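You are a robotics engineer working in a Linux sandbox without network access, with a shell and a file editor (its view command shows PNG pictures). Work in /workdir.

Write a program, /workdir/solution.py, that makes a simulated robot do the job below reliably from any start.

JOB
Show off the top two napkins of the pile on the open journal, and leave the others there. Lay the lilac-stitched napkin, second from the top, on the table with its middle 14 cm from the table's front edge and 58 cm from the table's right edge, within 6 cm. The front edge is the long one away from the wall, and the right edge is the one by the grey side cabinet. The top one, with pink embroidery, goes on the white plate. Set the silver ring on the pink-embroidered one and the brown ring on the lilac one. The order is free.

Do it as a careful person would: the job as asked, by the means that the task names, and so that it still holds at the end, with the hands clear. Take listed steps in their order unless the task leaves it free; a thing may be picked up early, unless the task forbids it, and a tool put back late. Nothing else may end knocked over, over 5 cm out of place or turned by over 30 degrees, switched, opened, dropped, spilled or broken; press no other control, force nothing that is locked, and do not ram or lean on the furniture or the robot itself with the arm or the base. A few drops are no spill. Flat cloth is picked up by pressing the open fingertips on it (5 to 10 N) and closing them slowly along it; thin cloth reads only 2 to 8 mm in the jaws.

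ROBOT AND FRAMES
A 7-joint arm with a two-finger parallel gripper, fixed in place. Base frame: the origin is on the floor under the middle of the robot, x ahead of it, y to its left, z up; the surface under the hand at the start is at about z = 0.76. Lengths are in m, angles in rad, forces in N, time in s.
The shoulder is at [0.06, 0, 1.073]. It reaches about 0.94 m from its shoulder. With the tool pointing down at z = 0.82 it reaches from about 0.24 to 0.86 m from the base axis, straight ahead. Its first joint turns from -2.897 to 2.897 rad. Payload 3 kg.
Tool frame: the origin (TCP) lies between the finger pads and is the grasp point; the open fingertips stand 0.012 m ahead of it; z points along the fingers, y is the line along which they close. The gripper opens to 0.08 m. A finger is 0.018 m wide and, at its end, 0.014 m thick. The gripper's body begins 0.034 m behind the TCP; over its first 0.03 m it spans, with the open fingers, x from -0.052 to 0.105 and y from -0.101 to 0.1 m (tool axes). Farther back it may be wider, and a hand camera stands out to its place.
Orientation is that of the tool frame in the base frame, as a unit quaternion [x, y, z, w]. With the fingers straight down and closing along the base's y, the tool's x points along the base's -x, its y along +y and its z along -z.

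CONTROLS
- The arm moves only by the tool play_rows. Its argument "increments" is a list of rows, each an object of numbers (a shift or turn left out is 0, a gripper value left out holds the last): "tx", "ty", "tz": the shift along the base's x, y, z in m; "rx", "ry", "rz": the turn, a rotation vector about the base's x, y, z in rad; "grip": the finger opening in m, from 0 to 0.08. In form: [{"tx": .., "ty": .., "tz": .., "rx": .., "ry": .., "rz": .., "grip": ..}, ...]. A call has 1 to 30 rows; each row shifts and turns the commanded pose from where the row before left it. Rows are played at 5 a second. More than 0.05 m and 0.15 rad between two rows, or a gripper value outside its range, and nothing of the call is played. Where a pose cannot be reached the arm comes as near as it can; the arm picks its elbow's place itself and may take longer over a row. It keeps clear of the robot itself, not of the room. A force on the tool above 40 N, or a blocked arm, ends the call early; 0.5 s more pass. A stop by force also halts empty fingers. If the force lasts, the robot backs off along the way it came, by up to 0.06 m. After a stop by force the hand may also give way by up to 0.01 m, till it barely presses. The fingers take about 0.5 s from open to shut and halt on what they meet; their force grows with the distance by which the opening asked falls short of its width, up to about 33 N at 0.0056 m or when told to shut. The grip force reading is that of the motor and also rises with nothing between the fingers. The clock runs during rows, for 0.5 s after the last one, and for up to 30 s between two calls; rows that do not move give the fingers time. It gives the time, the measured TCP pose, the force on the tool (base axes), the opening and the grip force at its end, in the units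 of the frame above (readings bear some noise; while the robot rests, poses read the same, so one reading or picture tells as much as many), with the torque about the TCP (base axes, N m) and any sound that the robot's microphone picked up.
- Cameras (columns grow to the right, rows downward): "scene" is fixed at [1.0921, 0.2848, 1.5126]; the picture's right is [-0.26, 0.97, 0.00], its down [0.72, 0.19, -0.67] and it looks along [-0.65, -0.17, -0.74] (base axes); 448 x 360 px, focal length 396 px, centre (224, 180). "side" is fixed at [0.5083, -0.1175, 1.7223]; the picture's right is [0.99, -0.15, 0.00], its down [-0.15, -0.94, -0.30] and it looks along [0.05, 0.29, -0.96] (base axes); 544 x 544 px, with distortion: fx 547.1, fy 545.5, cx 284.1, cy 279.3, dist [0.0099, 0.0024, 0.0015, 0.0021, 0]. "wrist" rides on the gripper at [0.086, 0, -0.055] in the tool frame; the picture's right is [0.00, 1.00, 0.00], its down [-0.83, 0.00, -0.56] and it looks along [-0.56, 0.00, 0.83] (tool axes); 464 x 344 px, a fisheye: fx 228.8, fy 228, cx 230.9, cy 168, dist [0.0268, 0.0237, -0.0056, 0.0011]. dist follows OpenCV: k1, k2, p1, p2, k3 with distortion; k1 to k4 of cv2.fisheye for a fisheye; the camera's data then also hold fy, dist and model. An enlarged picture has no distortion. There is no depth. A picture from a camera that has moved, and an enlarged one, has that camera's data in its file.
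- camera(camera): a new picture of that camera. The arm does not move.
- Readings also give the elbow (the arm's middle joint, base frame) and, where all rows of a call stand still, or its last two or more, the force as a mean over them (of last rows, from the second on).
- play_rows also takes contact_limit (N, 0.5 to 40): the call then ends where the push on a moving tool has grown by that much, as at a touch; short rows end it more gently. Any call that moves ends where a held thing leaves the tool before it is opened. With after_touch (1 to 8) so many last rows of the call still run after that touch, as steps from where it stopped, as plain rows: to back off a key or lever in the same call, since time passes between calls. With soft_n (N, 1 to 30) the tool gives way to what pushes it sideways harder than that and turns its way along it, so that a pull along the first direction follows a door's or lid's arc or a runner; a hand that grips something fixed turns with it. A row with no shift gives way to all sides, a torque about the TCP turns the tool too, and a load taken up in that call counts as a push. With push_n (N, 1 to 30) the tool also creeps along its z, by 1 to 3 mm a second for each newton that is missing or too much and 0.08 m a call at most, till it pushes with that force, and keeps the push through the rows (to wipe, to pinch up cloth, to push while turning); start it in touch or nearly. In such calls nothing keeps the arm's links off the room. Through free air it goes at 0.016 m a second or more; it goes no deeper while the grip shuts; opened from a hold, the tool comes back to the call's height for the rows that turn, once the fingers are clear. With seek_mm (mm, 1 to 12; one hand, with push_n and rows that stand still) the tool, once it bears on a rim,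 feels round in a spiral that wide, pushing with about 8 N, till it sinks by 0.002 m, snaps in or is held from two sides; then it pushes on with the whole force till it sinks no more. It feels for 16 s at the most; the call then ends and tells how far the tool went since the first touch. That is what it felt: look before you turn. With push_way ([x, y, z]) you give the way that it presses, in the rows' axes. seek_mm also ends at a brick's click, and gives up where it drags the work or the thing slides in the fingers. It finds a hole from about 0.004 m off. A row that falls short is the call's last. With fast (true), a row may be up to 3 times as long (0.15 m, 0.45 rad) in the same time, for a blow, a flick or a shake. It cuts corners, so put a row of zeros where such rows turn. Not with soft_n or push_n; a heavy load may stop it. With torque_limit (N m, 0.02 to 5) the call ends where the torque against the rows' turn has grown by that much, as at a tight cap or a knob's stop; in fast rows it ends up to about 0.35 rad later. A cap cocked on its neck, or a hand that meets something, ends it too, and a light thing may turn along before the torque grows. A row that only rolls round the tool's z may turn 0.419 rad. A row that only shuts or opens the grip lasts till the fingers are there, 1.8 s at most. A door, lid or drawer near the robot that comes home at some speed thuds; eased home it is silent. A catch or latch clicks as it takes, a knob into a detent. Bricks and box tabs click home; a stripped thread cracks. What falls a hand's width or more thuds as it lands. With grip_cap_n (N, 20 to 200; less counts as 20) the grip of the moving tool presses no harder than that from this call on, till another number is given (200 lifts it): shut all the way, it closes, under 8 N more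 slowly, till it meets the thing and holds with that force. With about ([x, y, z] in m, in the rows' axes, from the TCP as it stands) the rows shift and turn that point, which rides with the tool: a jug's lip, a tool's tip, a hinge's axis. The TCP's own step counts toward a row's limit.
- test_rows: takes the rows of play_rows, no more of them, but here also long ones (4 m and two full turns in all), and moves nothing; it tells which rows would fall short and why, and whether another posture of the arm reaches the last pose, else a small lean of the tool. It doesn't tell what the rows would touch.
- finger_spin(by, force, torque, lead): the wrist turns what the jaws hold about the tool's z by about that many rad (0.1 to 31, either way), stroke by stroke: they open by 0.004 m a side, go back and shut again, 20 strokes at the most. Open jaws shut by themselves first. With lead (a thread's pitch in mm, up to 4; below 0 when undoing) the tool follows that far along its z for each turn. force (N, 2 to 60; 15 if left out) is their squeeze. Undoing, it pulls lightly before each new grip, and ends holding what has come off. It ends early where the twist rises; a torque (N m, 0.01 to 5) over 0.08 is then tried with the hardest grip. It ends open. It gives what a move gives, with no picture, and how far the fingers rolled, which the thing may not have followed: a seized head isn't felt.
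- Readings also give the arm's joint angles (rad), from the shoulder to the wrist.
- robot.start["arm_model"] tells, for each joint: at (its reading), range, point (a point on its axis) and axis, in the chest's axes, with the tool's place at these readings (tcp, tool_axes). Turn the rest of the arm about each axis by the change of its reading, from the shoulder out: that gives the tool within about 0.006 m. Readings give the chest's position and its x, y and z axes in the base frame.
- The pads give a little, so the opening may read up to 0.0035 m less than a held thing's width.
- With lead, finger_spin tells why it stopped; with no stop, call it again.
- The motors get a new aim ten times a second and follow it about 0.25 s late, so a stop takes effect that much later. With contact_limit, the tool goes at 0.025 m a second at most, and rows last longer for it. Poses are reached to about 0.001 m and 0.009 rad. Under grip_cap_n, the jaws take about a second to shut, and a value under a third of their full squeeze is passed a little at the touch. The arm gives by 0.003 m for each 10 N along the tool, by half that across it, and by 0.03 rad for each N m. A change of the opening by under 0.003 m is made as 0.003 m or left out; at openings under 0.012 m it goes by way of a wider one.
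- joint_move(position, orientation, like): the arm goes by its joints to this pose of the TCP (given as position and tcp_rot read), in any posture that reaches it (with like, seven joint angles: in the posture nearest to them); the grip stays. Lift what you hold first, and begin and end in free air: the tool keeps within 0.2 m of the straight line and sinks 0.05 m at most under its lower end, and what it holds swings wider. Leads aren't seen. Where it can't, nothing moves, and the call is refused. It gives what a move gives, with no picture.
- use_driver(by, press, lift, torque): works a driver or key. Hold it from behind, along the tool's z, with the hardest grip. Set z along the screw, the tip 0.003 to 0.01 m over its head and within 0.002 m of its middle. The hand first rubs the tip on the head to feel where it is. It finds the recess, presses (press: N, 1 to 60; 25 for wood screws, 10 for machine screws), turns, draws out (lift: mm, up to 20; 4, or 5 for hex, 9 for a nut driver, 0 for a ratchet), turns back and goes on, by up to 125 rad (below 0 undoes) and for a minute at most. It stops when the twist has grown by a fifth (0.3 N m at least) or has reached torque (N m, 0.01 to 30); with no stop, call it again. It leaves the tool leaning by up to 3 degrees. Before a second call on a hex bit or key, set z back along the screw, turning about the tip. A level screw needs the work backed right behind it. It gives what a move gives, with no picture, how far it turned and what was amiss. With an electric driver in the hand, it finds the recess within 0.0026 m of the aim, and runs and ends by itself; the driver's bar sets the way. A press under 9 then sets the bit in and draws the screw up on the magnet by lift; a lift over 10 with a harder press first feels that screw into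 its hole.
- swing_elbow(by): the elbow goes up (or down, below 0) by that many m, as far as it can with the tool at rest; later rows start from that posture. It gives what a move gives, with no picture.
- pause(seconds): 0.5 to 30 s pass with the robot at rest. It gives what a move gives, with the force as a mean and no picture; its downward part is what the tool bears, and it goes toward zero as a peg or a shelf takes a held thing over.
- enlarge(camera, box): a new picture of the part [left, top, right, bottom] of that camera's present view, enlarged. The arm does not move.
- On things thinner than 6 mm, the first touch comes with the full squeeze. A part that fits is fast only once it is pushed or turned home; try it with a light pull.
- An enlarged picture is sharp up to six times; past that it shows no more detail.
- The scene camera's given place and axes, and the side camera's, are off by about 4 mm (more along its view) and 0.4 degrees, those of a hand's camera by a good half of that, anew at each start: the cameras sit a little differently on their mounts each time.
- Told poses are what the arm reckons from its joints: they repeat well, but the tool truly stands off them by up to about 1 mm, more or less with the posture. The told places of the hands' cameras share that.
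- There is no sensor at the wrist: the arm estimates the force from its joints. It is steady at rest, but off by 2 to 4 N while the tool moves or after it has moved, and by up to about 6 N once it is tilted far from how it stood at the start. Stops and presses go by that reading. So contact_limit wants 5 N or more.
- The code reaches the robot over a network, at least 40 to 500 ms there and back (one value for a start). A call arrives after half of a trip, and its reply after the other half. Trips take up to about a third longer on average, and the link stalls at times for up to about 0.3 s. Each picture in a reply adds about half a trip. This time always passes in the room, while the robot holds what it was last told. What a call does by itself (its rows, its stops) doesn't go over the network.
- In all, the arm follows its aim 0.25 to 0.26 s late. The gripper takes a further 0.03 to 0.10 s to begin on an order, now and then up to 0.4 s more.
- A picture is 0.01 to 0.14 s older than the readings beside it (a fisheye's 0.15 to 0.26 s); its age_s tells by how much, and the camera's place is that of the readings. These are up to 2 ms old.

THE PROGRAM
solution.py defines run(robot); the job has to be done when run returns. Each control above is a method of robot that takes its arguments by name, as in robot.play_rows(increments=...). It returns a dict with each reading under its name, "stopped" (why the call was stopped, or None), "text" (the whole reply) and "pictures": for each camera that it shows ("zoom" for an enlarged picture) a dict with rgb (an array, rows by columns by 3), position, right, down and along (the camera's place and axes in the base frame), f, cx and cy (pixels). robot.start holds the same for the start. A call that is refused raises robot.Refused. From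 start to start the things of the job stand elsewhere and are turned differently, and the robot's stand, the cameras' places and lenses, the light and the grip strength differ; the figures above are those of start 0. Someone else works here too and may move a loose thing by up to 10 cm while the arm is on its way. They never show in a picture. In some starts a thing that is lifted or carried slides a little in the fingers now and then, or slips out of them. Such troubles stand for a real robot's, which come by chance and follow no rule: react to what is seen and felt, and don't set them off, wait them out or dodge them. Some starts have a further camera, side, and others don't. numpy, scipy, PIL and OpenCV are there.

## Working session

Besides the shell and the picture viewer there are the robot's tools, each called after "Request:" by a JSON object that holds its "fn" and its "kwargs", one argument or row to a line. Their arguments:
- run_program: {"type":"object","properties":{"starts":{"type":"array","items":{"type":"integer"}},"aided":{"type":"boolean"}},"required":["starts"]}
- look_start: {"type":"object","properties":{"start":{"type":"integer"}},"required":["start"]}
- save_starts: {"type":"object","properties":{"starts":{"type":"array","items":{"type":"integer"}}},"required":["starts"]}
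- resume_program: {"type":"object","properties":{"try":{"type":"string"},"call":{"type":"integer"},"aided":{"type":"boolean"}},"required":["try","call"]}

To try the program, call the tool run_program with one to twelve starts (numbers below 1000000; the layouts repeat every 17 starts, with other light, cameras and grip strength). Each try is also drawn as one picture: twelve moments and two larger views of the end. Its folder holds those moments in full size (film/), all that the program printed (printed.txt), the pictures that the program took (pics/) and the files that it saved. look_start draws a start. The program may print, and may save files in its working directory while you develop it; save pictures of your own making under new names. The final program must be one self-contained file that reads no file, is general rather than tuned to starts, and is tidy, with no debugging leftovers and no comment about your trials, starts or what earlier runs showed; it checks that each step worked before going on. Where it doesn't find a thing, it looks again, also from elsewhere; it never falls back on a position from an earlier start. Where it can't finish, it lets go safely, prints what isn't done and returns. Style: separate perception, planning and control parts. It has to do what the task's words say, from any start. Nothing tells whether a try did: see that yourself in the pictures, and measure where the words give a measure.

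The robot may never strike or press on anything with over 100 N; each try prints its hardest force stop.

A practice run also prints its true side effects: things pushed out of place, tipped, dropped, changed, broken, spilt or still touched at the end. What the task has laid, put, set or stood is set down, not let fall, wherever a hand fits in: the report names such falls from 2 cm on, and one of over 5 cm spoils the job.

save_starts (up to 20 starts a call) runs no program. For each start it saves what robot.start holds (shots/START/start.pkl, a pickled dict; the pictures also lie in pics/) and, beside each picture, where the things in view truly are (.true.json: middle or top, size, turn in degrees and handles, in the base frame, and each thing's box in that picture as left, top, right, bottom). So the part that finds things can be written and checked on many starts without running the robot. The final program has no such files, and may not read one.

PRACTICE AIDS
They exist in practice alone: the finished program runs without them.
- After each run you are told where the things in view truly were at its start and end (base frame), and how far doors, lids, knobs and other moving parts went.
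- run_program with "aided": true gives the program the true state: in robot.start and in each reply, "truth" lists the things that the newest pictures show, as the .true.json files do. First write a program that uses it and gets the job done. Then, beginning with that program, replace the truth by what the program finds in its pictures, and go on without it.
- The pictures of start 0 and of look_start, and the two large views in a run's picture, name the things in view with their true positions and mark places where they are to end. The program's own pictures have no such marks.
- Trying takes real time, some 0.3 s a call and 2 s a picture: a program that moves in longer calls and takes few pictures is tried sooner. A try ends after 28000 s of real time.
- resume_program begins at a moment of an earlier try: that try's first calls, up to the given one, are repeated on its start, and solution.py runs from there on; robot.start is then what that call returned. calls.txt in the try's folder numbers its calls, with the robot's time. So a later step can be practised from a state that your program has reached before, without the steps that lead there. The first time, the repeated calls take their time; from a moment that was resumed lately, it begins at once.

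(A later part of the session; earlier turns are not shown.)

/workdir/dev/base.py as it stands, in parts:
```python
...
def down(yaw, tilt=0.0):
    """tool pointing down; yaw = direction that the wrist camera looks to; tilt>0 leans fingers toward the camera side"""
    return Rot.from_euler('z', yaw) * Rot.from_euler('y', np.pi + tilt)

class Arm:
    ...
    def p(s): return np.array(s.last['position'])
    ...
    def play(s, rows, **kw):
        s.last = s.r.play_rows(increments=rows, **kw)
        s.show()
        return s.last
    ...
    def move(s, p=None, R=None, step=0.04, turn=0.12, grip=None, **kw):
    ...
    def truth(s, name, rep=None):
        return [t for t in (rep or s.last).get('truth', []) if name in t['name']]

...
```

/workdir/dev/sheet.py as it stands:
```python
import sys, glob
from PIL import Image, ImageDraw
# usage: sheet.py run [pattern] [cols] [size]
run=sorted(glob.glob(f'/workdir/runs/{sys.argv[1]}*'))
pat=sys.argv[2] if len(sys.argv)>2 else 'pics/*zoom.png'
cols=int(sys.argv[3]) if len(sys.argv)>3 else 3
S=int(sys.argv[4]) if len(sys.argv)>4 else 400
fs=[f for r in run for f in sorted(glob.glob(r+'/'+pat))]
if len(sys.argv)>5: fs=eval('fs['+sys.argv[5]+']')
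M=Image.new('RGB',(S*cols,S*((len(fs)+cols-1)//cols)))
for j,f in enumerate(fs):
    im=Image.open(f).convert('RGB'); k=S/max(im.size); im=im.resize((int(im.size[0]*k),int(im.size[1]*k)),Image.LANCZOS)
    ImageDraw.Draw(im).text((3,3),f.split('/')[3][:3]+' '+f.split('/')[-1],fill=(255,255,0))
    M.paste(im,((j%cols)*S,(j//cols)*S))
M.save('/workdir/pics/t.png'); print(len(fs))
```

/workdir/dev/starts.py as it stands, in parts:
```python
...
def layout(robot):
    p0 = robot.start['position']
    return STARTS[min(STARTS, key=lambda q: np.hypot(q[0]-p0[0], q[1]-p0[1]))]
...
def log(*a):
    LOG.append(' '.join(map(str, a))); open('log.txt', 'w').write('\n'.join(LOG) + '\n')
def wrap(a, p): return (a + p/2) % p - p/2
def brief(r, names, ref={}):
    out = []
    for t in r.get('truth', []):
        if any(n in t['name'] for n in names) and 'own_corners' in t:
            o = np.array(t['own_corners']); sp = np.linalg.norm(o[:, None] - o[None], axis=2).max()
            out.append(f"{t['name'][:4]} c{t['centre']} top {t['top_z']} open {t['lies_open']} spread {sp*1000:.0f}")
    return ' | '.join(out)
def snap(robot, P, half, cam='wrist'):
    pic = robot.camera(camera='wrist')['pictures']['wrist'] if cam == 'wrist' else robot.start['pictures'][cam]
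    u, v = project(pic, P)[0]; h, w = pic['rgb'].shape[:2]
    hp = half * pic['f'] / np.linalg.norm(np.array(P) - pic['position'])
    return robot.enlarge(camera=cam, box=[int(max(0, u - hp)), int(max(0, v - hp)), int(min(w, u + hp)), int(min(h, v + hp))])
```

View /workdir/pics/t.png

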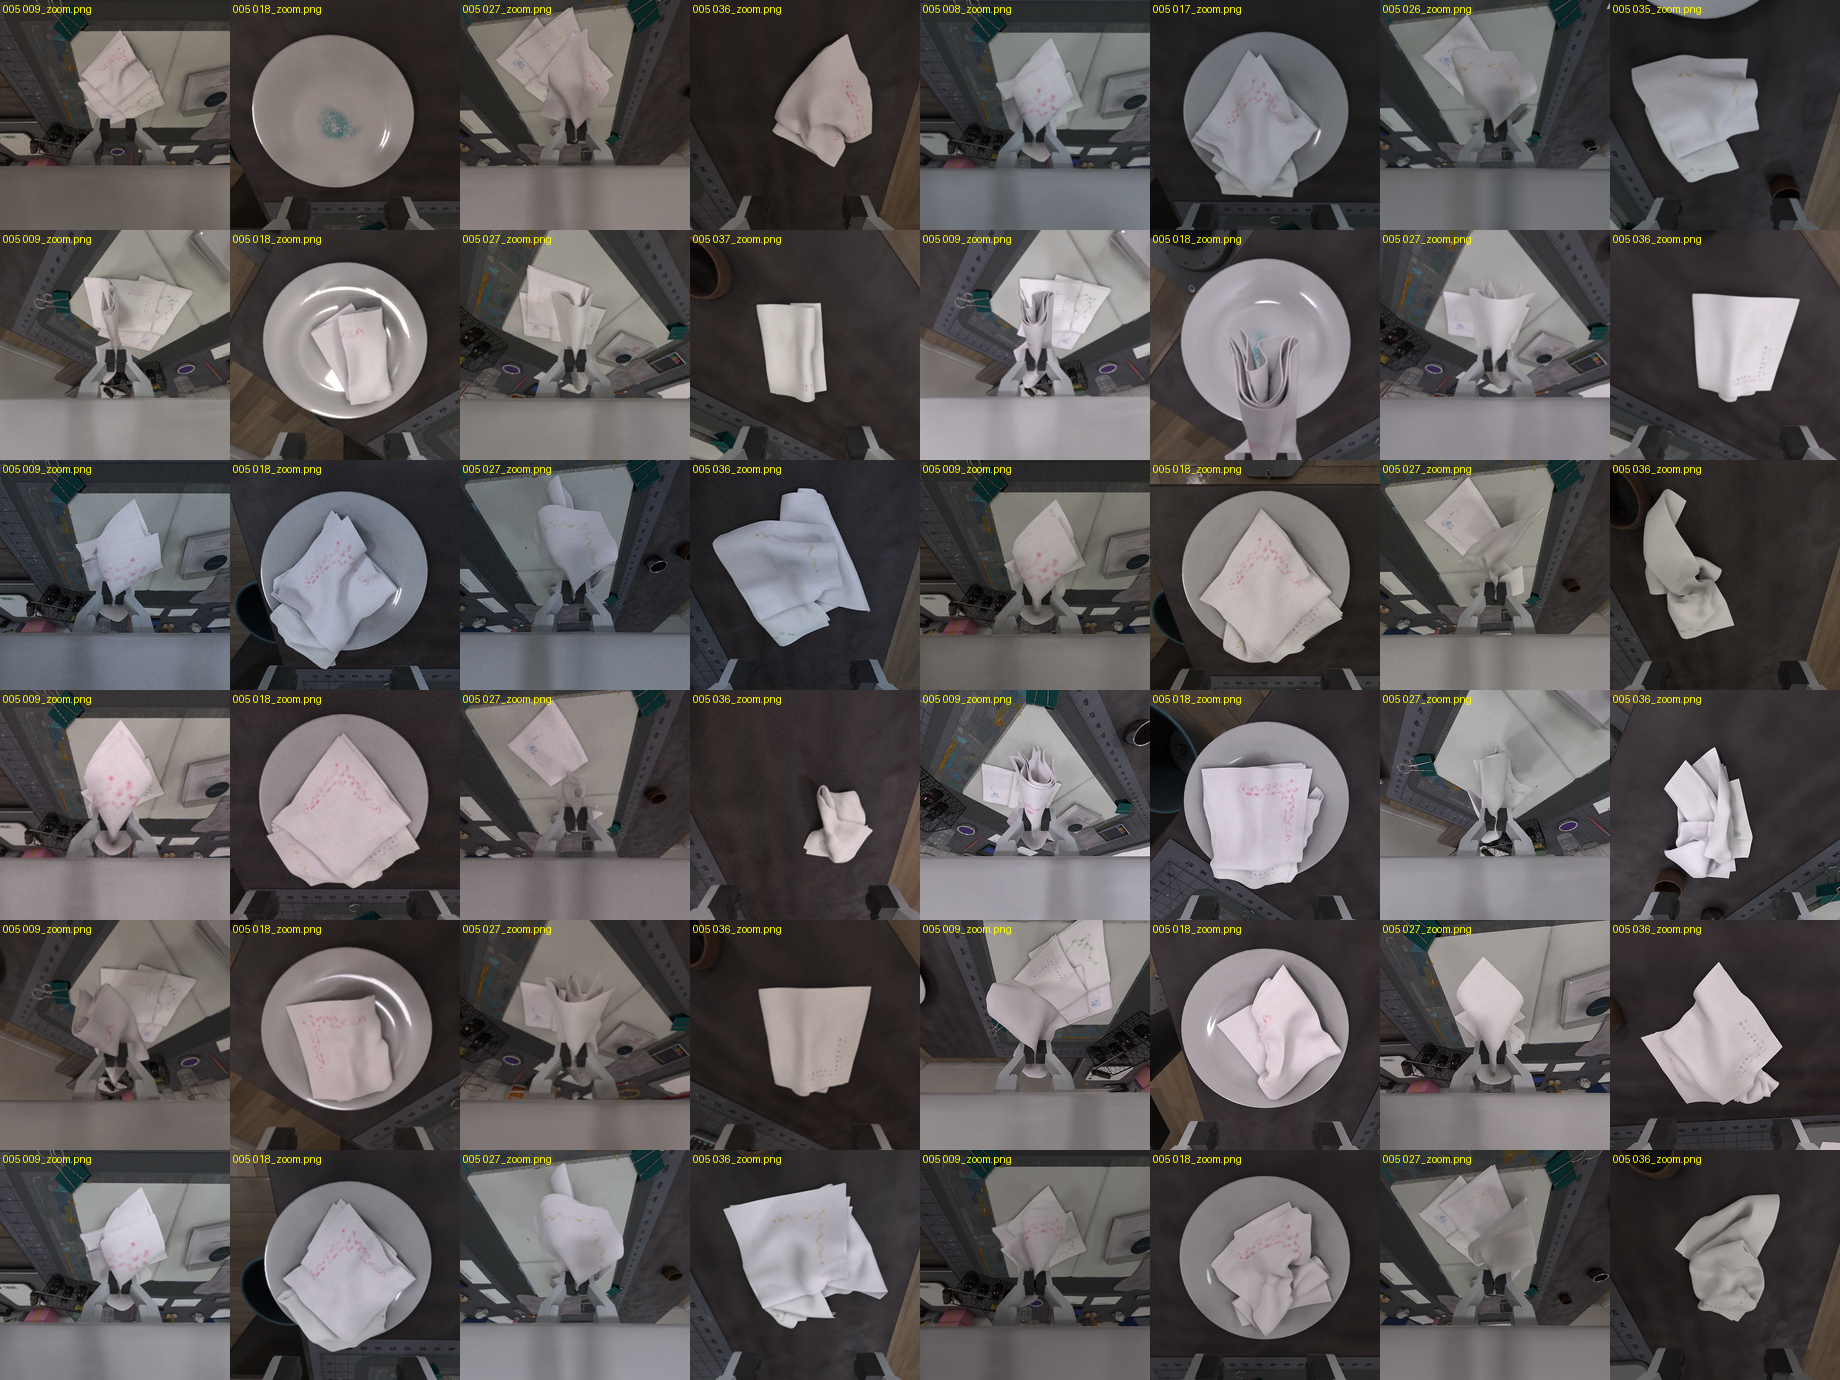

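```bash
cd /workdir; cat > dev/e5.py <<'EOF'
# (a, b, closing angle from e1, opening) for pink, for lilac
VAR = {0:((.013,.013,135,.06),(.013,.013,135,.06)), 2:((.017,.017,135,.07),(.018,.018,135,.07)),
       4:((.035,.016,0,.07),(.02,.012,0,.06)), 6:((.05,.014,0,.07),(.012,.02,90,.06)),
       7:((.025,.016,160,.07),(.022,.022,135,.05)), 12:((.02,.018,0,.07),(.016,.016,135,.035)),
       15:((.016,.016,135,.035),(.022,.022,135,.075)), 16:((.04,.02,0,.055),(.016,.022,115,.07))}
def run(robot):
    a = Arm(robot)
    a.show = lambda tag='': a.last['stopped'] and 'as much as was asked' not in a.last['stopped'] and log('   STOP', a.last['stopped'][:150])
    V = VAR[layout(robot)]
    T = robot.start['truth']
    get = lambda n: [t for t in T if n in t['name']]
    rings = [np.array(t['centre']) for t in get('ring')]
    plate = np.array(get('plate')[0]['centre'])
    goal = np.array(get('strip')[0]['top']) - [0, 0.2, 0]
    cands = [goal + [0, d, 0] for d in sorted(np.arange(-0.2, 0.4, 0.02), key=abs)]
    goal = [g for g in cands if min(np.linalg.norm(g - r) for r in rings) > 0.13 and np.linalg.norm(g - plate) > 0.2][0]
    def napkin(name, to, v):
        log(name, v)
        t = get(name)[0]; c = np.array(t['centre'])[:2]; C = np.array(t['corners'])[:, :2]
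        i = np.argmin(C[:, 0]); K = C[i]
        e = sorted([C[(i+1) % 4] - K, C[i-1] - K], key=lambda x: x[1]); e1, e2 = [x / np.linalg.norm(x) for x in e]
        g = K + v[0]*e1 + v[1]*e2; G = v[3]
        cl = np.cos(np.radians(v[2]))*e1 + np.sin(np.radians(v[2]))*e2
        yaw = wrap(np.arctan2(cl[1], cl[0]) - np.pi/2, np.pi)
        body = c - g; b = body / np.linalg.norm(body)
        a.move([*g, 0.86], down(yaw), grip=G, step=0.048, turn=0.14)
        a.move([*g, 0.812], down(yaw))
        a.move([*g, 0.785], down(yaw), step=0.004, contact_limit=5)
        a.play([{}]*4 + [{'grip': float(x)} for x in np.linspace(G, 0, int(G/0.005)+1)[1:]] + [{}]*2, push_n=6)
        log('  pinch z', a.p[2], 'gap', a.last['finger_gap'], a.last['finger_force'])
        a.move(a.p + [*(b*0.02), 0.07], step=0.015)
        a.move(a.p + [*(b*0.04), 0.10], step=0.02)
        r = snap(robot, a.p - [0,0,0.05], 0.1)
        log('  up gap', a.last['finger_gap'], brief(r, [name, 'lilac' if name == 'pink' else 'yellow']))
        tt = a.truth(name, r)
        if tt: log('     hang', np.round((np.array(tt[0]['corners']) - a.p)*1000).astype(int).tolist())
        end = to[:2] - body
        a.move([*(end + b*0.11), a.p[2]], step=0.04)
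        snap(robot, a.p - [0,0,0.07], 0.13, 'scene')
        a.move([*(end + b*0.11), 0.91], step=0.02)
        a.move([*end, 0.80], step=0.015)
        a.move([*end, 0.76], step=0.004, contact_limit=5)
        a.play([{}] + [{'grip': float(x)} for x in np.linspace(0, 0.05, 7)[1:]])
        a.move(a.p + [0, 0, 0.04], step=0.02)
        a.move([to[0], to[1], 0.9], step=0.04)
        r = snap(robot, [to[0], to[1], 0.77], 0.11)
        log('  laid', np.round(to[:2], 3), brief(r, [name]))
    napkin('pink', plate, V[0])
    napkin('lilac', goal, V[1])
EOF
cat dev/base.py dev/starts.py dev/e5.py > solution.py
```

```text
(no output)
```

Request:
{"fn": "run_program", "kwargs": {
  "starts": [0,2,4,6,7,12,15,16],
  "aided": true
}}

```text
start 0: the program ran to its end; ended at 63 s after 36 calls; force stops 0; side effects: none; picture: runs/006_start0/film.png
truly, at the start (base frame, m): pink stitched napkin middle [0.807, 0.101, 0.791], its own corners [[0.72, 0.101, 0.783], [0.723, 0.096, 0.785], [0.726, 0.099, 0.786], [0.724, 0.102, 0.786]], 27% lying open; white plate middle [0.489, -0.034, 0.768], turned 40.0 degrees; lilac stitched napkin middle [0.834, 0.123, 0.79], its own corners [[0.842, 0.209, 0.789], [0.837, 0.207, 0.79], [0.84, 0.204, 0.791], [0.842, 0.205, 0.791]], 27% lying open; table front strip top [0.495, 0.58, 0.76], turned -90.0 degrees; napkin ring middle [0.501, 0.206, 0.774], turned 124.0 degrees; napkin ring middle [0.4, 0.208, 0.774], turned 78.0 degrees
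truly, at the end (base frame, m): pink stitched napkin middle [0.485, -0.031, 0.773], its own corners [[0.404, -0.037, 0.777], [0.409, -0.044, 0.782], [0.411, -0.037, 0.783], [0.41, -0.037, 0.785]], 24% lying open; white plate middle [0.485, -0.033, 0.768], turned 39.0 degrees; lilac stitched napkin middle [0.486, 0.378, 0.766], its own corners [[0.48, 0.412, 0.765], [0.491, 0.459, 0.761], [0.492, 0.456, 0.762], [0.496, 0.457, 0.763]], 24% lying open; table front strip top [0.495, 0.58, 0.76], turned -90.0 degrees; napkin ring middle [0.501, 0.206, 0.774], turned 124.0 degrees; napkin ring middle [0.4, 0.208, 0.774], turned 78.0 degrees; left clip lever middle [0.712, 0.396, 0.788], turned to -1.4 degrees (shut -29.0, open 20.0); binder clip middle [0.699, 0.405, 0.78], turned -123.0 degrees; napkin box lid middle [0.85, 0.344, 0.808], turned to -0.0 degrees (shut 0.0, open 150.0); red stitched napkin middle [0.854, 0.346, 0.786], its own corners [[0.78, 0.389, 0.786], [0.78, 0.386, 0.787], [0.784, 0.387, 0.788], [0.785, 0.39, 0.788]], 27% lying open; clear napkin box middle [0.855, 0.345, 0.795], turned -76.0 degrees; ink pencil middle [0.837, 0.516, 0.768], turned -90.0 degrees; ink pencil middle [0.839, 0.527, 0.768], turned -90.0 degrees; ink pencil middle [0.84, 0.538, 0.768], turned -90.0 degrees; ink pencil middle [0.837, 0.548, 0.768], turned -90.0 degrees; frosted plastic board middle [0.869, 0.359, 0.767], turned -90.0 degrees
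truly, parts that move: right clip lever turns from -29 (shut) to 20 (open) degrees: -1.3 at the start, -1.3 to -0.7 on the way, -1.3 at the end; napkin box lid turns from 0 (shut) to 150 (open) degrees: -0 at the start, -0 to -0 on the way, -0 at the end; journal cover turns from 180 (shut) to 0 (open) degrees: -0 at the start, -0 to -0 on the way, -0 at the end; left clip lever turns from -29 (shut) to 20 (open) degrees: -1.4 at the start, -1.4 to -1.4 on the way, -1.4 at the end

start 2: the program ran to its end; ended at 79 s after 36 calls; force stops 0; side effects: none; picture: runs/006_start2/film.png
truly, at the start (base frame, m): pink stitched napkin middle [0.757, 0.151, 0.791], its own corners [[0.67, 0.151, 0.783], [0.673, 0.146, 0.785], [0.676, 0.149, 0.786], [0.674, 0.152, 0.786]], 27% lying open; white plate middle [0.413, -0.016, 0.768], turned -38.0 degrees; lilac stitched napkin middle [0.784, 0.173, 0.79], its own corners [[0.792, 0.259, 0.789], [0.787, 0.257, 0.79], [0.79, 0.254, 0.791], [0.792, 0.255, 0.791]], 27% lying open; table front strip top [0.445, 0.63, 0.76], turned -90.0 degrees; napkin ring middle [0.356, 0.295, 0.774], turned -173.0 degrees; napkin ring middle [0.528, 0.39, 0.774], turned 143.0 degrees; left clip lever middle [0.662, 0.448, 0.788], turned to -1.4 degrees (shut -29.0, open 20.0); binder clip middle [0.649, 0.456, 0.78], turned -123.0 degrees
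truly, at the end (base frame, m): pink stitched napkin middle [0.405, -0.023, 0.772], its own corners [[0.337, -0.042, 0.776], [0.33, -0.019, 0.779], [0.332, -0.015, 0.778], [0.33, -0.014, 0.796]], 24% lying open; white plate middle [0.409, -0.016, 0.768], turned -41.0 degrees; lilac stitched napkin middle [0.436, 0.492, 0.769], its own corners [[0.461, 0.494, 0.76], [0.454, 0.499, 0.76], [0.442, 0.519, 0.761], [0.429, 0.548, 0.76]], 22% lying open; table front strip top [0.445, 0.63, 0.76], turned -90.0 degrees; napkin ring middle [0.356, 0.295, 0.774], turned -173.0 degrees; napkin ring middle [0.528, 0.39, 0.774], turned 143.0 degrees; left clip lever middle [0.663, 0.448, 0.788], turned to -1.4 degrees (shut -29.0, open 20.0); binder clip middle [0.65, 0.456, 0.78], turned -123.0 degrees; ink pencil middle [0.787, 0.566, 0.768], turned -90.0 degrees; ink pencil middle [0.789, 0.577, 0.768], turned -90.0 degrees; ink pencil middle [0.79, 0.588, 0.768], turned -90.0 degrees; ink pencil middle [0.787, 0.598, 0.768], turned -90.0 degrees; napkin box lid middle [0.801, 0.394, 0.808], turned to -0.0 degrees (shut 0.0, open 150.0); ink pencil middle [0.789, 0.609, 0.768], turned -90.0 degrees; ink pencil middle [0.79, 0.619, 0.768], turned -90.0 degrees; red stitched napkin middle [0.804, 0.396, 0.786], its own corners [[0.73, 0.44, 0.786], [0.73, 0.436, 0.786], [0.734, 0.438, 0.788], [0.735, 0.441, 0.788]], 27% lying open
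truly, parts that move: left clip lever turns from -29 (shut) to 20 (open) degrees: -1.4 at the start, -1.4 to -1.4 on the way, -1.4 at the end; right clip lever turns from -29 (shut) to 20 (open) degrees: -1.3 at the start, -1.3 to -0.7 on the way, -1.3 at the end; napkin box lid turns from 0 (shut) to 150 (open) degrees: -0 at the start, -0 to -0 on the way, -0 at the end; journal cover turns from 180 (shut) to 0 (open) degrees: -0 at the start, -0 to -0 on the way, -0 at the end

start 4: the program ran to its end; ended at 69 s after 36 calls; force stops 0; side effects: none; picture: runs/006_start4/film.png
truly, at the start (base frame, m): pink stitched napkin middle [0.757, 0.101, 0.791], its own corners [[0.67, 0.101, 0.783], [0.673, 0.096, 0.785], [0.676, 0.099, 0.786], [0.674, 0.102, 0.786]], 27% lying open; white plate middle [0.474, -0.117, 0.768], turned -105.0 degrees; lilac stitched napkin middle [0.784, 0.123, 0.79], its own corners [[0.792, 0.209, 0.789], [0.787, 0.207, 0.79], [0.79, 0.204, 0.791], [0.792, 0.205, 0.791]], 27% lying open; table front strip top [0.445, 0.58, 0.76], turned -90.0 degrees; napkin ring middle [0.563, 0.2, 0.774], turned 89.0 degrees; napkin ring middle [0.45, 0.237, 0.774], turned -158.0 degrees; right clip lever middle [0.664, 0.02, 0.788], turned to -1.3 degrees (shut -29.0, open 20.0); binder clip middle [0.652, 0.011, 0.78], turned -52.0 degrees
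truly, at the end (base frame, m): pink stitched napkin middle [0.458, -0.105, 0.773], its own corners [[0.372, -0.102, 0.78], [0.409, -0.135, 0.77], [0.405, -0.129, 0.77], [0.404, -0.126, 0.77]], 26% lying open; white plate middle [0.474, -0.117, 0.768], turned -105.0 degrees; lilac stitched napkin middle [0.429, 0.388, 0.766], its own corners [[0.434, 0.419, 0.765], [0.441, 0.47, 0.761], [0.435, 0.466, 0.761], [0.441, 0.465, 0.763]], 24% lying open; table front strip top [0.445, 0.58, 0.76], turned -90.0 degrees; napkin ring middle [0.563, 0.2, 0.774], turned 89.0 degrees; napkin ring middle [0.45, 0.237, 0.774], turned -158.0 degrees; left clip lever middle [0.663, 0.398, 0.788], turned to -1.4 degrees (shut -29.0, open 20.0); binder clip middle [0.65, 0.406, 0.78], turned -123.0 degrees; napkin box lid middle [0.8, 0.344, 0.808], turned to -0.0 degrees (shut 0.0, open 150.0); red stitched napkin middle [0.804, 0.345, 0.786], its own corners [[0.73, 0.39, 0.786], [0.73, 0.386, 0.786], [0.734, 0.387, 0.788], [0.734, 0.39, 0.788]], 27% lying open; clear napkin box middle [0.804, 0.345, 0.795], turned -76.0 degrees; ink pencil middle [0.787, 0.516, 0.768], turned -90.0 degrees; ink pencil middle [0.789, 0.527, 0.768], turned -90.0 degrees; ink pencil middle [0.79, 0.538, 0.768], turned -90.0 degrees; frosted plastic board middle [0.819, 0.359, 0.767], turned -90.0 degrees; ink pencil middle [0.787, 0.548, 0.768], turned -90.0 degrees
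truly, parts that move: right clip lever turns from -29 (shut) to 20 (open) degrees: -1.3 at the start, -1.3 to -1.3 on the way, -1.3 at the end; journal cover turns from 180 (shut) to 0 (open) degrees: -0 at the start, -0 to -0 on the way, -0 at the end; napkin box lid turns from 0 (shut) to 150 (open) degrees: -0 at the start, -0 to -0 on the way, -0 at the end; left clip lever turns from -29 (shut) to 20 (open) degrees: -1.4 at the start, -1.4 to -1.4 on the way, -1.4 at the end

start 6: the program ran to its end; ended at 72 s after 36 calls; force stops 0; side effects: none; picture: runs/006_start6/film.png
truly, at the start (base frame, m): pink stitched napkin middle [0.757, 0.101, 0.791], its own corners [[0.67, 0.101, 0.783], [0.673, 0.097, 0.785], [0.676, 0.099, 0.786], [0.674, 0.102, 0.786]], 27% lying open; white plate middle [0.42, 0.16, 0.768], turned -60.0 degrees; lilac stitched napkin middle [0.784, 0.123, 0.79], its own corners [[0.791, 0.209, 0.789], [0.787, 0.207, 0.79], [0.79, 0.204, 0.791], [0.792, 0.205, 0.791]], 27% lying open; table front strip top [0.445, 0.58, 0.76], turned -90.0 degrees; napkin ring middle [0.549, 0.368, 0.774], turned 12.0 degrees; napkin ring middle [0.394, 0.526, 0.774], turned -60.0 degrees
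truly, at the end (base frame, m): pink stitched napkin middle [0.417, 0.15, 0.775], its own corners [[0.342, 0.153, 0.772], [0.345, 0.144, 0.773], [0.347, 0.147, 0.772], [0.346, 0.148, 0.774]], 22% lying open; white plate middle [0.42, 0.16, 0.768], turned -60.0 degrees; lilac stitched napkin middle [0.458, 0.635, 0.769], its own corners [[0.539, 0.565, 0.763], [0.539, 0.571, 0.761], [0.423, 0.67, 0.761], [0.448, 0.666, 0.763]], 27% lying open; table front strip top [0.445, 0.58, 0.76], turned -90.0 degrees; napkin ring middle [0.549, 0.368, 0.774], turned 12.0 degrees; napkin ring middle [0.394, 0.526, 0.774], turned -60.0 degrees; binder clip middle [0.65, 0.406, 0.78], turned -123.0 degrees; left clip lever middle [0.663, 0.398, 0.788], turned to -1.4 degrees (shut -29.0, open 20.0); ink pencil middle [0.787, 0.612, 0.768], turned -90.0 degrees; ink pencil middle [0.79, 0.601, 0.768], turned -90.0 degrees; ink pencil middle [0.788, 0.591, 0.768], turned -90.0 degrees; ink pencil middle [0.787, 0.58, 0.768], turned -90.0 degrees; ink pencil middle [0.79, 0.57, 0.768], turned -90.0 degrees; ink pencil middle [0.788, 0.559, 0.768], turned -90.0 degrees; ink pencil middle [0.787, 0.548, 0.768], turned -90.0 degrees; ink pencil middle [0.79, 0.538, 0.768], turned -90.0 degrees
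truly, parts that move: right clip lever turns from -29 (shut) to 20 (open) degrees: -1.3 at the start, -1.3 to -1.3 on the way, -1.3 at the end; journal cover turns from 180 (shut) to 0 (open) degrees: -0 at the start, -0 to -0 on the way, -0 at the end; napkin box lid turns from 0 (shut) to 150 (open) degrees: -0 at the start, -0 to -0 on the way, -0 at the end; left clip lever turns from -29 (shut) to 20 (open) degrees: -1.4 at the start, -1.4 to -1.4 on the way, -1.4 at the end

start 7: the program ran to its end; ended at 91 s after 36 calls; force stops 0; side effects: none; picture: runs/006_start7/film.png
truly, at the start (base frame, m): pink stitched napkin middle [0.757, 0.101, 0.791], its own corners [[0.67, 0.101, 0.783], [0.673, 0.096, 0.785], [0.676, 0.099, 0.786], [0.674, 0.102, 0.786]], 27% lying open; white plate middle [0.483, -0.124, 0.768], turned 95.0 degrees; lilac stitched napkin middle [0.784, 0.123, 0.79], its own corners [[0.792, 0.209, 0.789], [0.787, 0.207, 0.79], [0.79, 0.204, 0.791], [0.792, 0.205, 0.791]], 27% lying open; table front strip top [0.445, 0.58, 0.76], turned -90.0 degrees; napkin ring middle [0.487, 0.103, 0.774], turned -122.0 degrees; napkin ring middle [0.476, 0.323, 0.774], turned 159.0 degrees; left clip lever middle [0.662, 0.398, 0.788], turned to -1.4 degrees (shut -29.0, open 20.0); binder clip middle [0.649, 0.406, 0.78], turned -123.0 degrees; right clip lever middle [0.664, 0.02, 0.788], turned to -1.3 degrees (shut -29.0, open 20.0); binder clip middle [0.652, 0.011, 0.78], turned -52.0 degrees; napkin box lid middle [0.8, 0.343, 0.808], turned to -0.0 degrees (shut 0.0, open 150.0); red stitched napkin middle [0.804, 0.345, 0.786], its own corners [[0.73, 0.389, 0.786], [0.73, 0.386, 0.786], [0.734, 0.387,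 0.788], [0.734, 0.39, 0.788]], 27% lying open; clear napkin box middle [0.804, 0.344, 0.795], turned -76.0 degrees; journal cover middle [0.82, 0.325, 0.776], turned to -0.0 degrees (shut 180.0, open 0.0); green stitched napkin middle [0.829, 0.16, 0.786], its own corners [[0.854, 0.243, 0.783], [0.848, 0.241, 0.785], [0.851, 0.238, 0.786], [0.854, 0.238, 0.786]], 27% lying open; frosted plastic board middle [0.819, 0.359, 0.767], turned -90.0 degrees
truly, at the end (base frame, m): pink stitched napkin middle [0.472, -0.116, 0.771], its own corners [[0.395, -0.119, 0.777], [0.397, -0.125, 0.773], [0.398, -0.124, 0.775], [0.398, -0.123, 0.774]], 25% lying open; white plate middle [0.474, -0.116, 0.768], turned 88.0 degrees; lilac stitched napkin middle [0.441, 0.466, 0.767], its own corners [[0.461, 0.45, 0.761], [0.455, 0.458, 0.761], [0.456, 0.481, 0.761], [0.454, 0.49, 0.76]], 22% lying open; table front strip top [0.445, 0.58, 0.76], turned -90.0 degrees; napkin ring middle [0.487, 0.103, 0.774], turned -122.0 degrees; napkin ring middle [0.476, 0.323, 0.774], turned 159.0 degrees; left clip lever middle [0.663, 0.398, 0.788], turned to -1.4 degrees (shut -29.0, open 20.0); binder clip middle [0.65, 0.406, 0.78], turned -123.0 degrees; ink pencil middle [0.787, 0.516, 0.768], turned -90.0 degrees; ink pencil middle [0.789, 0.527, 0.768], turned -90.0 degrees; ink pencil middle [0.79, 0.538, 0.768], turned -90.0 degrees; ink pencil middle [0.787, 0.548, 0.768], turned -90.0 degrees; ink pencil middle [0.789, 0.559, 0.768], turned -90.0 degrees; ink pencil middle [0.79, 0.569, 0.768], turned -90.0 degrees; ink pencil middle [0.787, 0.58, 0.768], turned -90.0 degrees; ink pencil middle [0.789, 0.591, 0.768], turned -90.0 degrees
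truly, parts that move: left clip lever turns from -29 (shut) to 20 (open) degrees: -1.4 at the start, -1.4 to -1.4 on the way, -1.4 at the end; right clip lever turns from -29 (shut) to 20 (open) degrees: -1.3 at the start, -1.3 to -1.3 on the way, -1.3 at the end; napkin box lid turns from 0 (shut) to 150 (open) degrees: -0 at the start, -0 to -0 on the way, -0 at the end; journal cover turns from 180 (shut) to 0 (open) degrees: -0 at the start, -0 to -0 on the way, -0 at the end

start 12: the program ran to its end; ended at 75 s after 36 calls; force stops 0; side effects: none; picture: runs/006_start12/film.png
truly, at the start (base frame, m): pink stitched napkin middle [0.757, 0.151, 0.791], its own corners [[0.67, 0.151, 0.783], [0.673, 0.147, 0.785], [0.676, 0.149, 0.786], [0.674, 0.152, 0.786]], 27% lying open; white plate middle [0.432, -0.039, 0.768], turned 152.0 degrees; lilac stitched napkin middle [0.784, 0.173, 0.79], its own corners [[0.791, 0.259, 0.789], [0.787, 0.257, 0.79], [0.79, 0.254, 0.791], [0.792, 0.255, 0.791]], 27% lying open; table front strip top [0.445, 0.63, 0.76], turned -90.0 degrees; napkin ring middle [0.554, 0.285, 0.774], turned 50.0 degrees; napkin ring middle [0.478, 0.249, 0.774], turned 9.0 degrees; left clip lever middle [0.662, 0.448, 0.788], turned to -1.4 degrees (shut -29.0, open 20.0); binder clip middle [0.649, 0.456, 0.78], turned -123.0 degrees; right clip lever middle [0.664, 0.07, 0.788], turned to -1.3 degrees (shut -29.0, open 20.0); binder clip middle [0.652, 0.061, 0.78], turned -52.0 degrees
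truly, at the end (base frame, m): pink stitched napkin middle [0.401, -0.024, 0.773], its own corners [[0.32, 0.004, 0.783], [0.335, -0.024, 0.779], [0.336, -0.019, 0.78], [0.335, -0.019, 0.781]], 26% lying open; white plate middle [0.432, -0.039, 0.768], turned 151.0 degrees; lilac stitched napkin middle [0.442, 0.437, 0.766], its own corners [[0.431, 0.453, 0.76], [0.476, 0.448, 0.771], [0.449, 0.518, 0.761], [0.458, 0.516, 0.761]], 25% lying open; table front strip top [0.445, 0.63, 0.76], turned -90.0 degrees; napkin ring middle [0.554, 0.285, 0.774], turned 50.0 degrees; napkin ring middle [0.478, 0.249, 0.774], turned 9.0 degrees; left clip lever middle [0.662, 0.448, 0.788], turned to -1.4 degrees (shut -29.0, open 20.0); binder clip middle [0.649, 0.456, 0.78], turned -123.0 degrees; napkin box lid middle [0.8, 0.394, 0.808], turned to -0.0 degrees (shut 0.0, open 150.0); red stitched napkin middle [0.804, 0.396, 0.786], its own corners [[0.73, 0.44, 0.786], [0.73, 0.436, 0.786], [0.734, 0.437, 0.788], [0.734, 0.44, 0.788]], 27% lying open; clear napkin box middle [0.804, 0.395, 0.795], turned -76.0 degrees; ink pencil middle [0.787, 0.567, 0.768], turned -90.0 degrees; ink pencil middle [0.788, 0.577, 0.768], turned -90.0 degrees; ink pencil middle [0.79, 0.588, 0.768], turned -90.0 degrees; frosted plastic board middle [0.819, 0.41, 0.767], turned -90.0 degrees; ink pencil middle [0.787, 0.598, 0.768], turned -90.0 degrees
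truly, parts that move: left clip lever turns from -29 (shut) to 20 (open) degrees: -1.4 at the start, -1.4 to -1.4 on the way, -1.4 at the end; right clip lever turns from -29 (shut) to 20 (open) degrees: -1.3 at the start, -1.3 to -1.3 on the way, -1.3 at the end; napkin box lid turns from 0 (shut) to 150 (open) degrees: -0 at the start, -0 to -0 on the way, -0 at the end; journal cover turns from 180 (shut) to 0 (open) degrees: -0 at the start, -0 to -0 on the way, -0 at the end

start 15: the program ran to its end; ended at 75 s after 36 calls; force stops 0; side effects: none; picture: runs/006_start15/film.png
truly, at the start (base frame, m): pink stitched napkin middle [0.707, 0.201, 0.791], its own corners [[0.62, 0.201, 0.783], [0.623, 0.197, 0.785], [0.626, 0.199, 0.786], [0.624, 0.202, 0.786]], 27% lying open; white plate middle [0.431, 0.014, 0.768], turned -83.0 degrees; lilac stitched napkin middle [0.734, 0.223, 0.79], its own corners [[0.741, 0.309, 0.789], [0.737, 0.307, 0.79], [0.74, 0.304, 0.791], [0.742, 0.305, 0.791]], 27% lying open; table front strip top [0.395, 0.68, 0.76], turned -90.0 degrees; napkin ring middle [0.3, 0.378, 0.774], turned -148.0 degrees; napkin ring middle [0.392, 0.202, 0.774], turned -78.0 degrees; right clip lever middle [0.614, 0.12, 0.788], turned to -1.3 degrees (shut -29.0, open 20.0); binder clip middle [0.602, 0.111, 0.78], turned -52.0 degrees
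truly, at the end (base frame, m): pink stitched napkin middle [0.487, 0.049, 0.778], its own corners [[0.551, 0.126, 0.782], [0.582, 0.121, 0.786], [0.439, 0.135, 0.774], [0.347, 0.007, 0.773]], 41% lying open; white plate middle [0.429, 0.015, 0.768], turned -84.0 degrees; lilac stitched napkin middle [0.386, 0.477, 0.77], its own corners [[0.418, 0.477, 0.761], [0.402, 0.49, 0.76], [0.401, 0.503, 0.761], [0.373, 0.554, 0.761]], 22% lying open; table front strip top [0.395, 0.68, 0.76], turned -90.0 degrees; napkin ring middle [0.3, 0.378, 0.774], turned -148.0 degrees; napkin ring middle [0.392, 0.202, 0.774], turned -78.0 degrees; left clip lever middle [0.612, 0.498, 0.788], turned to -1.4 degrees (shut -29.0, open 20.0); binder clip middle [0.6, 0.506, 0.78], turned -123.0 degrees; napkin box lid middle [0.75, 0.444, 0.808], turned to -0.0 degrees (shut 0.0, open 150.0); red stitched napkin middle [0.754, 0.446, 0.786], its own corners [[0.68, 0.49, 0.786], [0.68, 0.486, 0.786], [0.684, 0.487, 0.788], [0.684, 0.49, 0.788]], 27% lying open; clear napkin box middle [0.754, 0.445, 0.795], turned -76.0 degrees; ink pencil middle [0.737, 0.617, 0.768], turned -90.0 degrees; ink pencil middle [0.738, 0.627, 0.768], turned -90.0 degrees; ink pencil middle [0.74, 0.638, 0.768], turned -90.0 degrees; frosted plastic board middle [0.769, 0.46, 0.767], turned -90.0 degrees; ink pencil middle [0.737, 0.648, 0.768], turned -90.0 degrees
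truly, parts that move: right clip lever turns from -29 (shut) to 20 (open) degrees: -1.3 at the start, -1.3 to -1.3 on the way, -1.3 at the end; napkin box lid turns from 0 (shut) to 150 (open) degrees: -0 at the start, -0 to -0 on the way, -0 at the end; journal cover turns from 180 (shut) to 0 (open) degrees: -0 at the start, -0 to -0 on the way, -0 at the end; left clip lever turns from -29 (shut) to 20 (open) degrees: -1.4 at the start, -1.4 to -1.4 on the way, -1.4 at the end

start 16: the program ran to its end; ended at 87 s after 36 calls; force stops 0; side effects: none; picture: runs/006_start16/film.png
truly, at the start (base frame, m): pink stitched napkin middle [0.757, 0.151, 0.791], its own corners [[0.67, 0.151, 0.783], [0.673, 0.147, 0.785], [0.676, 0.149, 0.786], [0.674, 0.152, 0.786]], 27% lying open; white plate middle [0.465, -0.028, 0.768], turned 116.0 degrees; lilac stitched napkin middle [0.784, 0.173, 0.79], its own corners [[0.791, 0.259, 0.789], [0.787, 0.257, 0.79], [0.79, 0.254, 0.791], [0.792, 0.255, 0.791]], 27% lying open; table front strip top [0.445, 0.63, 0.76], turned -90.0 degrees; napkin ring middle [0.517, 0.236, 0.774], turned -14.0 degrees; napkin ring middle [0.53, 0.39, 0.774], turned -139.0 degrees; right clip lever middle [0.664, 0.07, 0.788], turned to -1.3 degrees (shut -29.0, open 20.0); binder clip middle [0.652, 0.061, 0.78], turned -52.0 degrees
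truly, at the end (base frame, m): pink stitched napkin middle [0.457, -0.025, 0.77], its own corners [[0.377, -0.033, 0.776], [0.381, -0.035, 0.776], [0.383, -0.031, 0.776], [0.38, -0.027, 0.777]], 26% lying open; white plate middle [0.465, -0.028, 0.768], turned 116.0 degrees; lilac stitched napkin middle [0.435, 0.492, 0.768], its own corners [[0.433, 0.474, 0.761], [0.433, 0.508, 0.761], [0.44, 0.499, 0.761], [0.446, 0.508, 0.761]], 20% lying open; table front strip top [0.445, 0.63, 0.76], turned -90.0 degrees; napkin ring middle [0.517, 0.236, 0.774], turned -14.0 degrees; napkin ring middle [0.53, 0.39, 0.774], turned -139.0 degrees; left clip lever middle [0.662, 0.448, 0.788], turned to -1.4 degrees (shut -29.0, open 20.0); binder clip middle [0.65, 0.456, 0.78], turned -123.0 degrees; ink pencil middle [0.787, 0.567, 0.768], turned -90.0 degrees; ink pencil middle [0.788, 0.577, 0.768], turned -90.0 degrees; ink pencil middle [0.79, 0.588, 0.768], turned -90.0 degrees; ink pencil middle [0.787, 0.598, 0.768], turned -90.0 degrees; napkin box lid middle [0.8, 0.394, 0.808], turned to -0.0 degrees (shut 0.0, open 150.0); ink pencil middle [0.788, 0.609, 0.768], turned -90.0 degrees; ink pencil middle [0.79, 0.62, 0.768], turned -90.0 degrees; red stitched napkin middle [0.804, 0.396, 0.786], its own corners [[0.73, 0.44, 0.786], [0.73, 0.436, 0.786], [0.734, 0.437, 0.788], [0.734, 0.44, 0.788]], 27% lying open
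truly, parts that move: right clip lever turns from -29 (shut) to 20 (open) degrees: -1.3 at the start, -1.3 to -1.3 on the way, -1.3 at the end; journal cover turns from 180 (shut) to 0 (open) degrees: -0 at the start, -0 to -0 on the way, -0 at the end; napkin box lid turns from 0 (shut) to 150 (open) degrees: -0 at the start, -0 to -0 on the way, -0 at the end; left clip lever turns from -29 (shut) to 20 (open) degrees: -1.4 at the start, -1.4 to -1.4 on the way, -1.4 at the end
```

```bash
cd /workdir; for d in runs/006*; do echo $d; cat $d/log.txt; done;  python3 dev/sheet.py 006 'pics/*zoom.png' 6 230
```

```text
runs/006_start0
pink (0.013, 0.013, 135, 0.06)
  pinch z 0.7952 gap 0.004 6.1
  up gap 0.004 pink c[0.832, 0.104, 0.907] top 0.973 open 0.11 spread 22 | lila c[0.835, 0.122, 0.79] top 0.799 open 0.27 spread 6
     hang [[76, -22, -100], [48, 30, -107], [-20, 47, -70], [8, -51, -77]]
  laid [ 0.489 -0.034] pink c[0.485, -0.031, 0.773] top 0.79 open 0.24 spread 10
lilac (0.013, 0.013, 135, 0.06)
  pinch z 0.7953 gap 0.0036 32.5
  up gap 0.0036 lila c[0.857, 0.119, 0.92] top 0.974 open 0.11 spread 35 | yell c[0.866, 0.081, 0.788] top 0.794 open 0.27 spread 7
     hang [[71, 27, -74], [16, 50, -62], [-8, -77, -42], [-8, -77, -42]]
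  laid [0.495 0.38 ] lila c[0.486, 0.378, 0.766] top 0.782 open 0.24 spread 48
runs/006_start12
pink (0.02, 0.018, 0, 0.07)
  pinch z 0.7982 gap 0.0059 18.5
  up gap 0.0049 pink c[0.772, 0.166, 0.899] top 0.974 open 0.15 spread 185 | lila c[0.784, 0.174, 0.79] top 0.799 open 0.27 spread 7
     hang [[80, 9, -100], [60, 37, -89], [-60, 45, -179], [-17, -35, -73]]
  laid [ 0.432 -0.039] pink c[0.401, -0.024, 0.773] top 0.797 open 0.26 spread 32
lilac (0.016, 0.016, 135, 0.035)
  pinch z 0.7981 gap 0.0024 14.7
  up gap 0.0024 lila c[0.803, 0.171, 0.898] top 0.962 open 0.12 spread 76 | yell c[0.815, 0.133, 0.788] top 0.794 open 0.27 spread 7
     hang [[60, 11, -124], [41, 52, -81], [-46, 29, -140], [19, -77, -51]]
  laid [0.445 0.43 ] lila c[0.442, 0.437, 0.766] top 0.78 open 0.25 spread 76
runs/006_start15
pink (0.016, 0.016, 135, 0.035)
  pinch z 0.7979 gap 0.0071 9.9
  up gap 0.0068 pink c[0.699, 0.184, 0.834] top 0.967 open 0.17 spread 199 | lila c[0.734, 0.222, 0.79] top 0.799 open 0.27 spread 5
     hang [[72, -28, -123], [-57, 19, -165], [-82, -19, -171], [4, -86, -181]]
  laid [0.431 0.014] pink c[0.487, 0.049, 0.778] top 0.805 open 0.41 spread 262
lilac (0.022, 0.022, 135, 0.075)
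  pinch z 0.7963 gap 0.005 8.7
  up gap 0.0047 lila c[0.77, 0.222, 0.936] top 0.979 open 0.11 spread 31 | yell c[0.765, 0.187, 0.788] top 0.794 open 0.26 spread 6
     hang [[67, -11, -69], [42, 52, -37], [-30, -1, -1], [12, -62, -43]]
  laid [0.395 0.48 ] lila c[0.386, 0.477, 0.77] top 0.793 open 0.22 spread 89
runs/006_start16
pink (0.04, 0.02, 0, 0.055)
  pinch z 0.7978 gap 0.0086 18.7
  up gap 0.0077 pink c[0.791, 0.169, 0.928] top 0.973 open 0.14 spread 12 | lila c[0.785, 0.173, 0.79] top 0.799 open 0.27 spread 6
     hang [[91, 14, -80], [-8, 60, -68], [-26, -10, -34], [51, -27, -59]]
  laid [ 0.465 -0.028] pink c[0.457, -0.025, 0.77] top 0.783 open 0.26 spread 8
lilac (0.016, 0.022, 115, 0.07)
  pinch z 0.7973 gap 0.0051 6.5
  up gap 0.0048 lila c[0.812, 0.16, 0.926] top 0.979 open 0.1 spread 24 | yell c[0.815, 0.132, 0.788] top 0.794 open 0.27 spread 7
     hang [[77, -15, -101], [66, 30, -61], [-21, 2, -5], [-10, -77, -40]]
  laid [0.445 0.49 ] lila c[0.435, 0.492, 0.768] top 0.79 open 0.2 spread 36
runs/006_start2
pink (0.017, 0.017, 135, 0.07)
  pinch z 0.7953 gap 0.0036 14.5
  up gap 0.0036 pink c[0.79, 0.149, 0.925] top 0.979 open 0.12 spread 32 | lila c[0.784, 0.172, 0.79] top 0.799 open 0.27 spread 7
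     hang [[92, -5, -97], [3, 56, -41], [-15, -1, -9], [62, -53, -61]]
  laid [ 0.413 -0.016] pink c[0.405, -0.023, 0.772] top 0.798 open 0.24 spread 35
lilac (0.018, 0.018, 135, 0.07)
  pinch z 0.7953 gap 0.0038 33.3
  up gap 0.0036 lila c[0.817, 0.171, 0.93] top 0.979 open 0.11 spread 52 | yell c[0.815, 0.132, 0.788] top 0.794 open 0.27 spread 7
     hang [[71, 37, -54], [29, 52, -49], [-22, -1, 2], [8, -75, -35]]
  laid [0.445 0.49 ] lila c[0.436, 0.492, 0.769] top 0.791 open 0.22 spread 63
runs/006_start4
pink (0.035, 0.016, 0, 0.07)
  pinch z 0.7977 gap 0.0042 25.9
  up gap 0.004 pink c[0.782, 0.122, 0.911] top 0.982 open 0.12 spread 175 | lila c[0.784, 0.123, 0.79] top 0.799 open 0.27 spread 6
     hang [[83, 27, -82], [59, 52, -73], [-46, 32, -177], [-11, -24, -65]]
  laid [ 0.474 -0.117] pink c[0.458, -0.105, 0.773] top 0.798 open 0.26 spread 51
lilac (0.02, 0.012, 0, 0.06)
  pinch z 0.7994 gap 0.0083 14.0
  up gap 0.0082 lila c[0.802, 0.135, 0.91] top 0.964 open 0.12 spread 37 | yell c[0.799, 0.093, 0.788] top 0.794 open 0.27 spread 6
     hang [[53, -21, -93], [59, 44, -83], [-16, 48, -79], [-20, -34, -73]]
  laid [0.445 0.38 ] lila c[0.429, 0.388, 0.766] top 0.782 open 0.24 spread 52
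runs/006_start6
pink (0.05, 0.014, 0, 0.07)
  pinch z 0.7984 gap 0.0046 42.9
  up gap 0.0046 pink c[0.791, 0.127, 0.937] top 0.979 open 0.13 spread 15 | lila c[0.784, 0.123, 0.79] top 0.799 open 0.27 spread 5
     hang [[90, 6, -60], [73, 46, -50], [2, 63, -70], [-7, -17, -52]]
  laid [0.42 0.16] pink c[0.417, 0.15, 0.775] top 0.796 open 0.22 spread 10
lilac (0.012, 0.02, 90, 0.06)
  pinch z 0.7979 gap 0.0035 42.9
  up gap 0.0035 lila c[0.787, 0.112, 0.869] top 0.973 open 0.15 spread 103 | yell c[0.815, 0.082, 0.788] top 0.794 open 0.27 spread 6
     hang [[72, -6, -113], [1, 52, -178], [-84, -34, -176], [-70, -44, -156]]
  laid [0.445 0.66 ] lila c[0.458, 0.635, 0.769] top 0.783 open 0.27 spread 156
runs/006_start7
pink (0.025, 0.016, 160, 0.07)
  pinch z 0.7976 gap 0.0055 8.1
  up gap 0.0053 pink c[0.787, 0.111, 0.922] top 0.976 open 0.12 spread 11 | lila c[0.785, 0.123, 0.79] top 0.799 open 0.27 spread 6
     hang [[93, 9, -97], [-10, 55, -62], [-18, -10, -17], [60, -26, -78]]
  laid [ 0.483 -0.124] pink c[0.472, -0.116, 0.771] top 0.79 open 0.25 spread 7
lilac (0.022, 0.022, 135, 0.05)
  pinch z 0.7974 gap 0.0044 8.7
  up gap 0.0042 lila c[0.821, 0.122, 0.922] top 0.974 open 0.11 spread 33 | yell c[0.814, 0.085, 0.788] top 0.794 open 0.27 spread 7
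     hang [[76, 15, -102], [45, 52, -60], [-29, 1, -5], [10, -60, -59]]
  laid [0.445 0.46 ] lila c[0.441, 0.466, 0.767] top 0.782 open 0.22 spread 41
48
```

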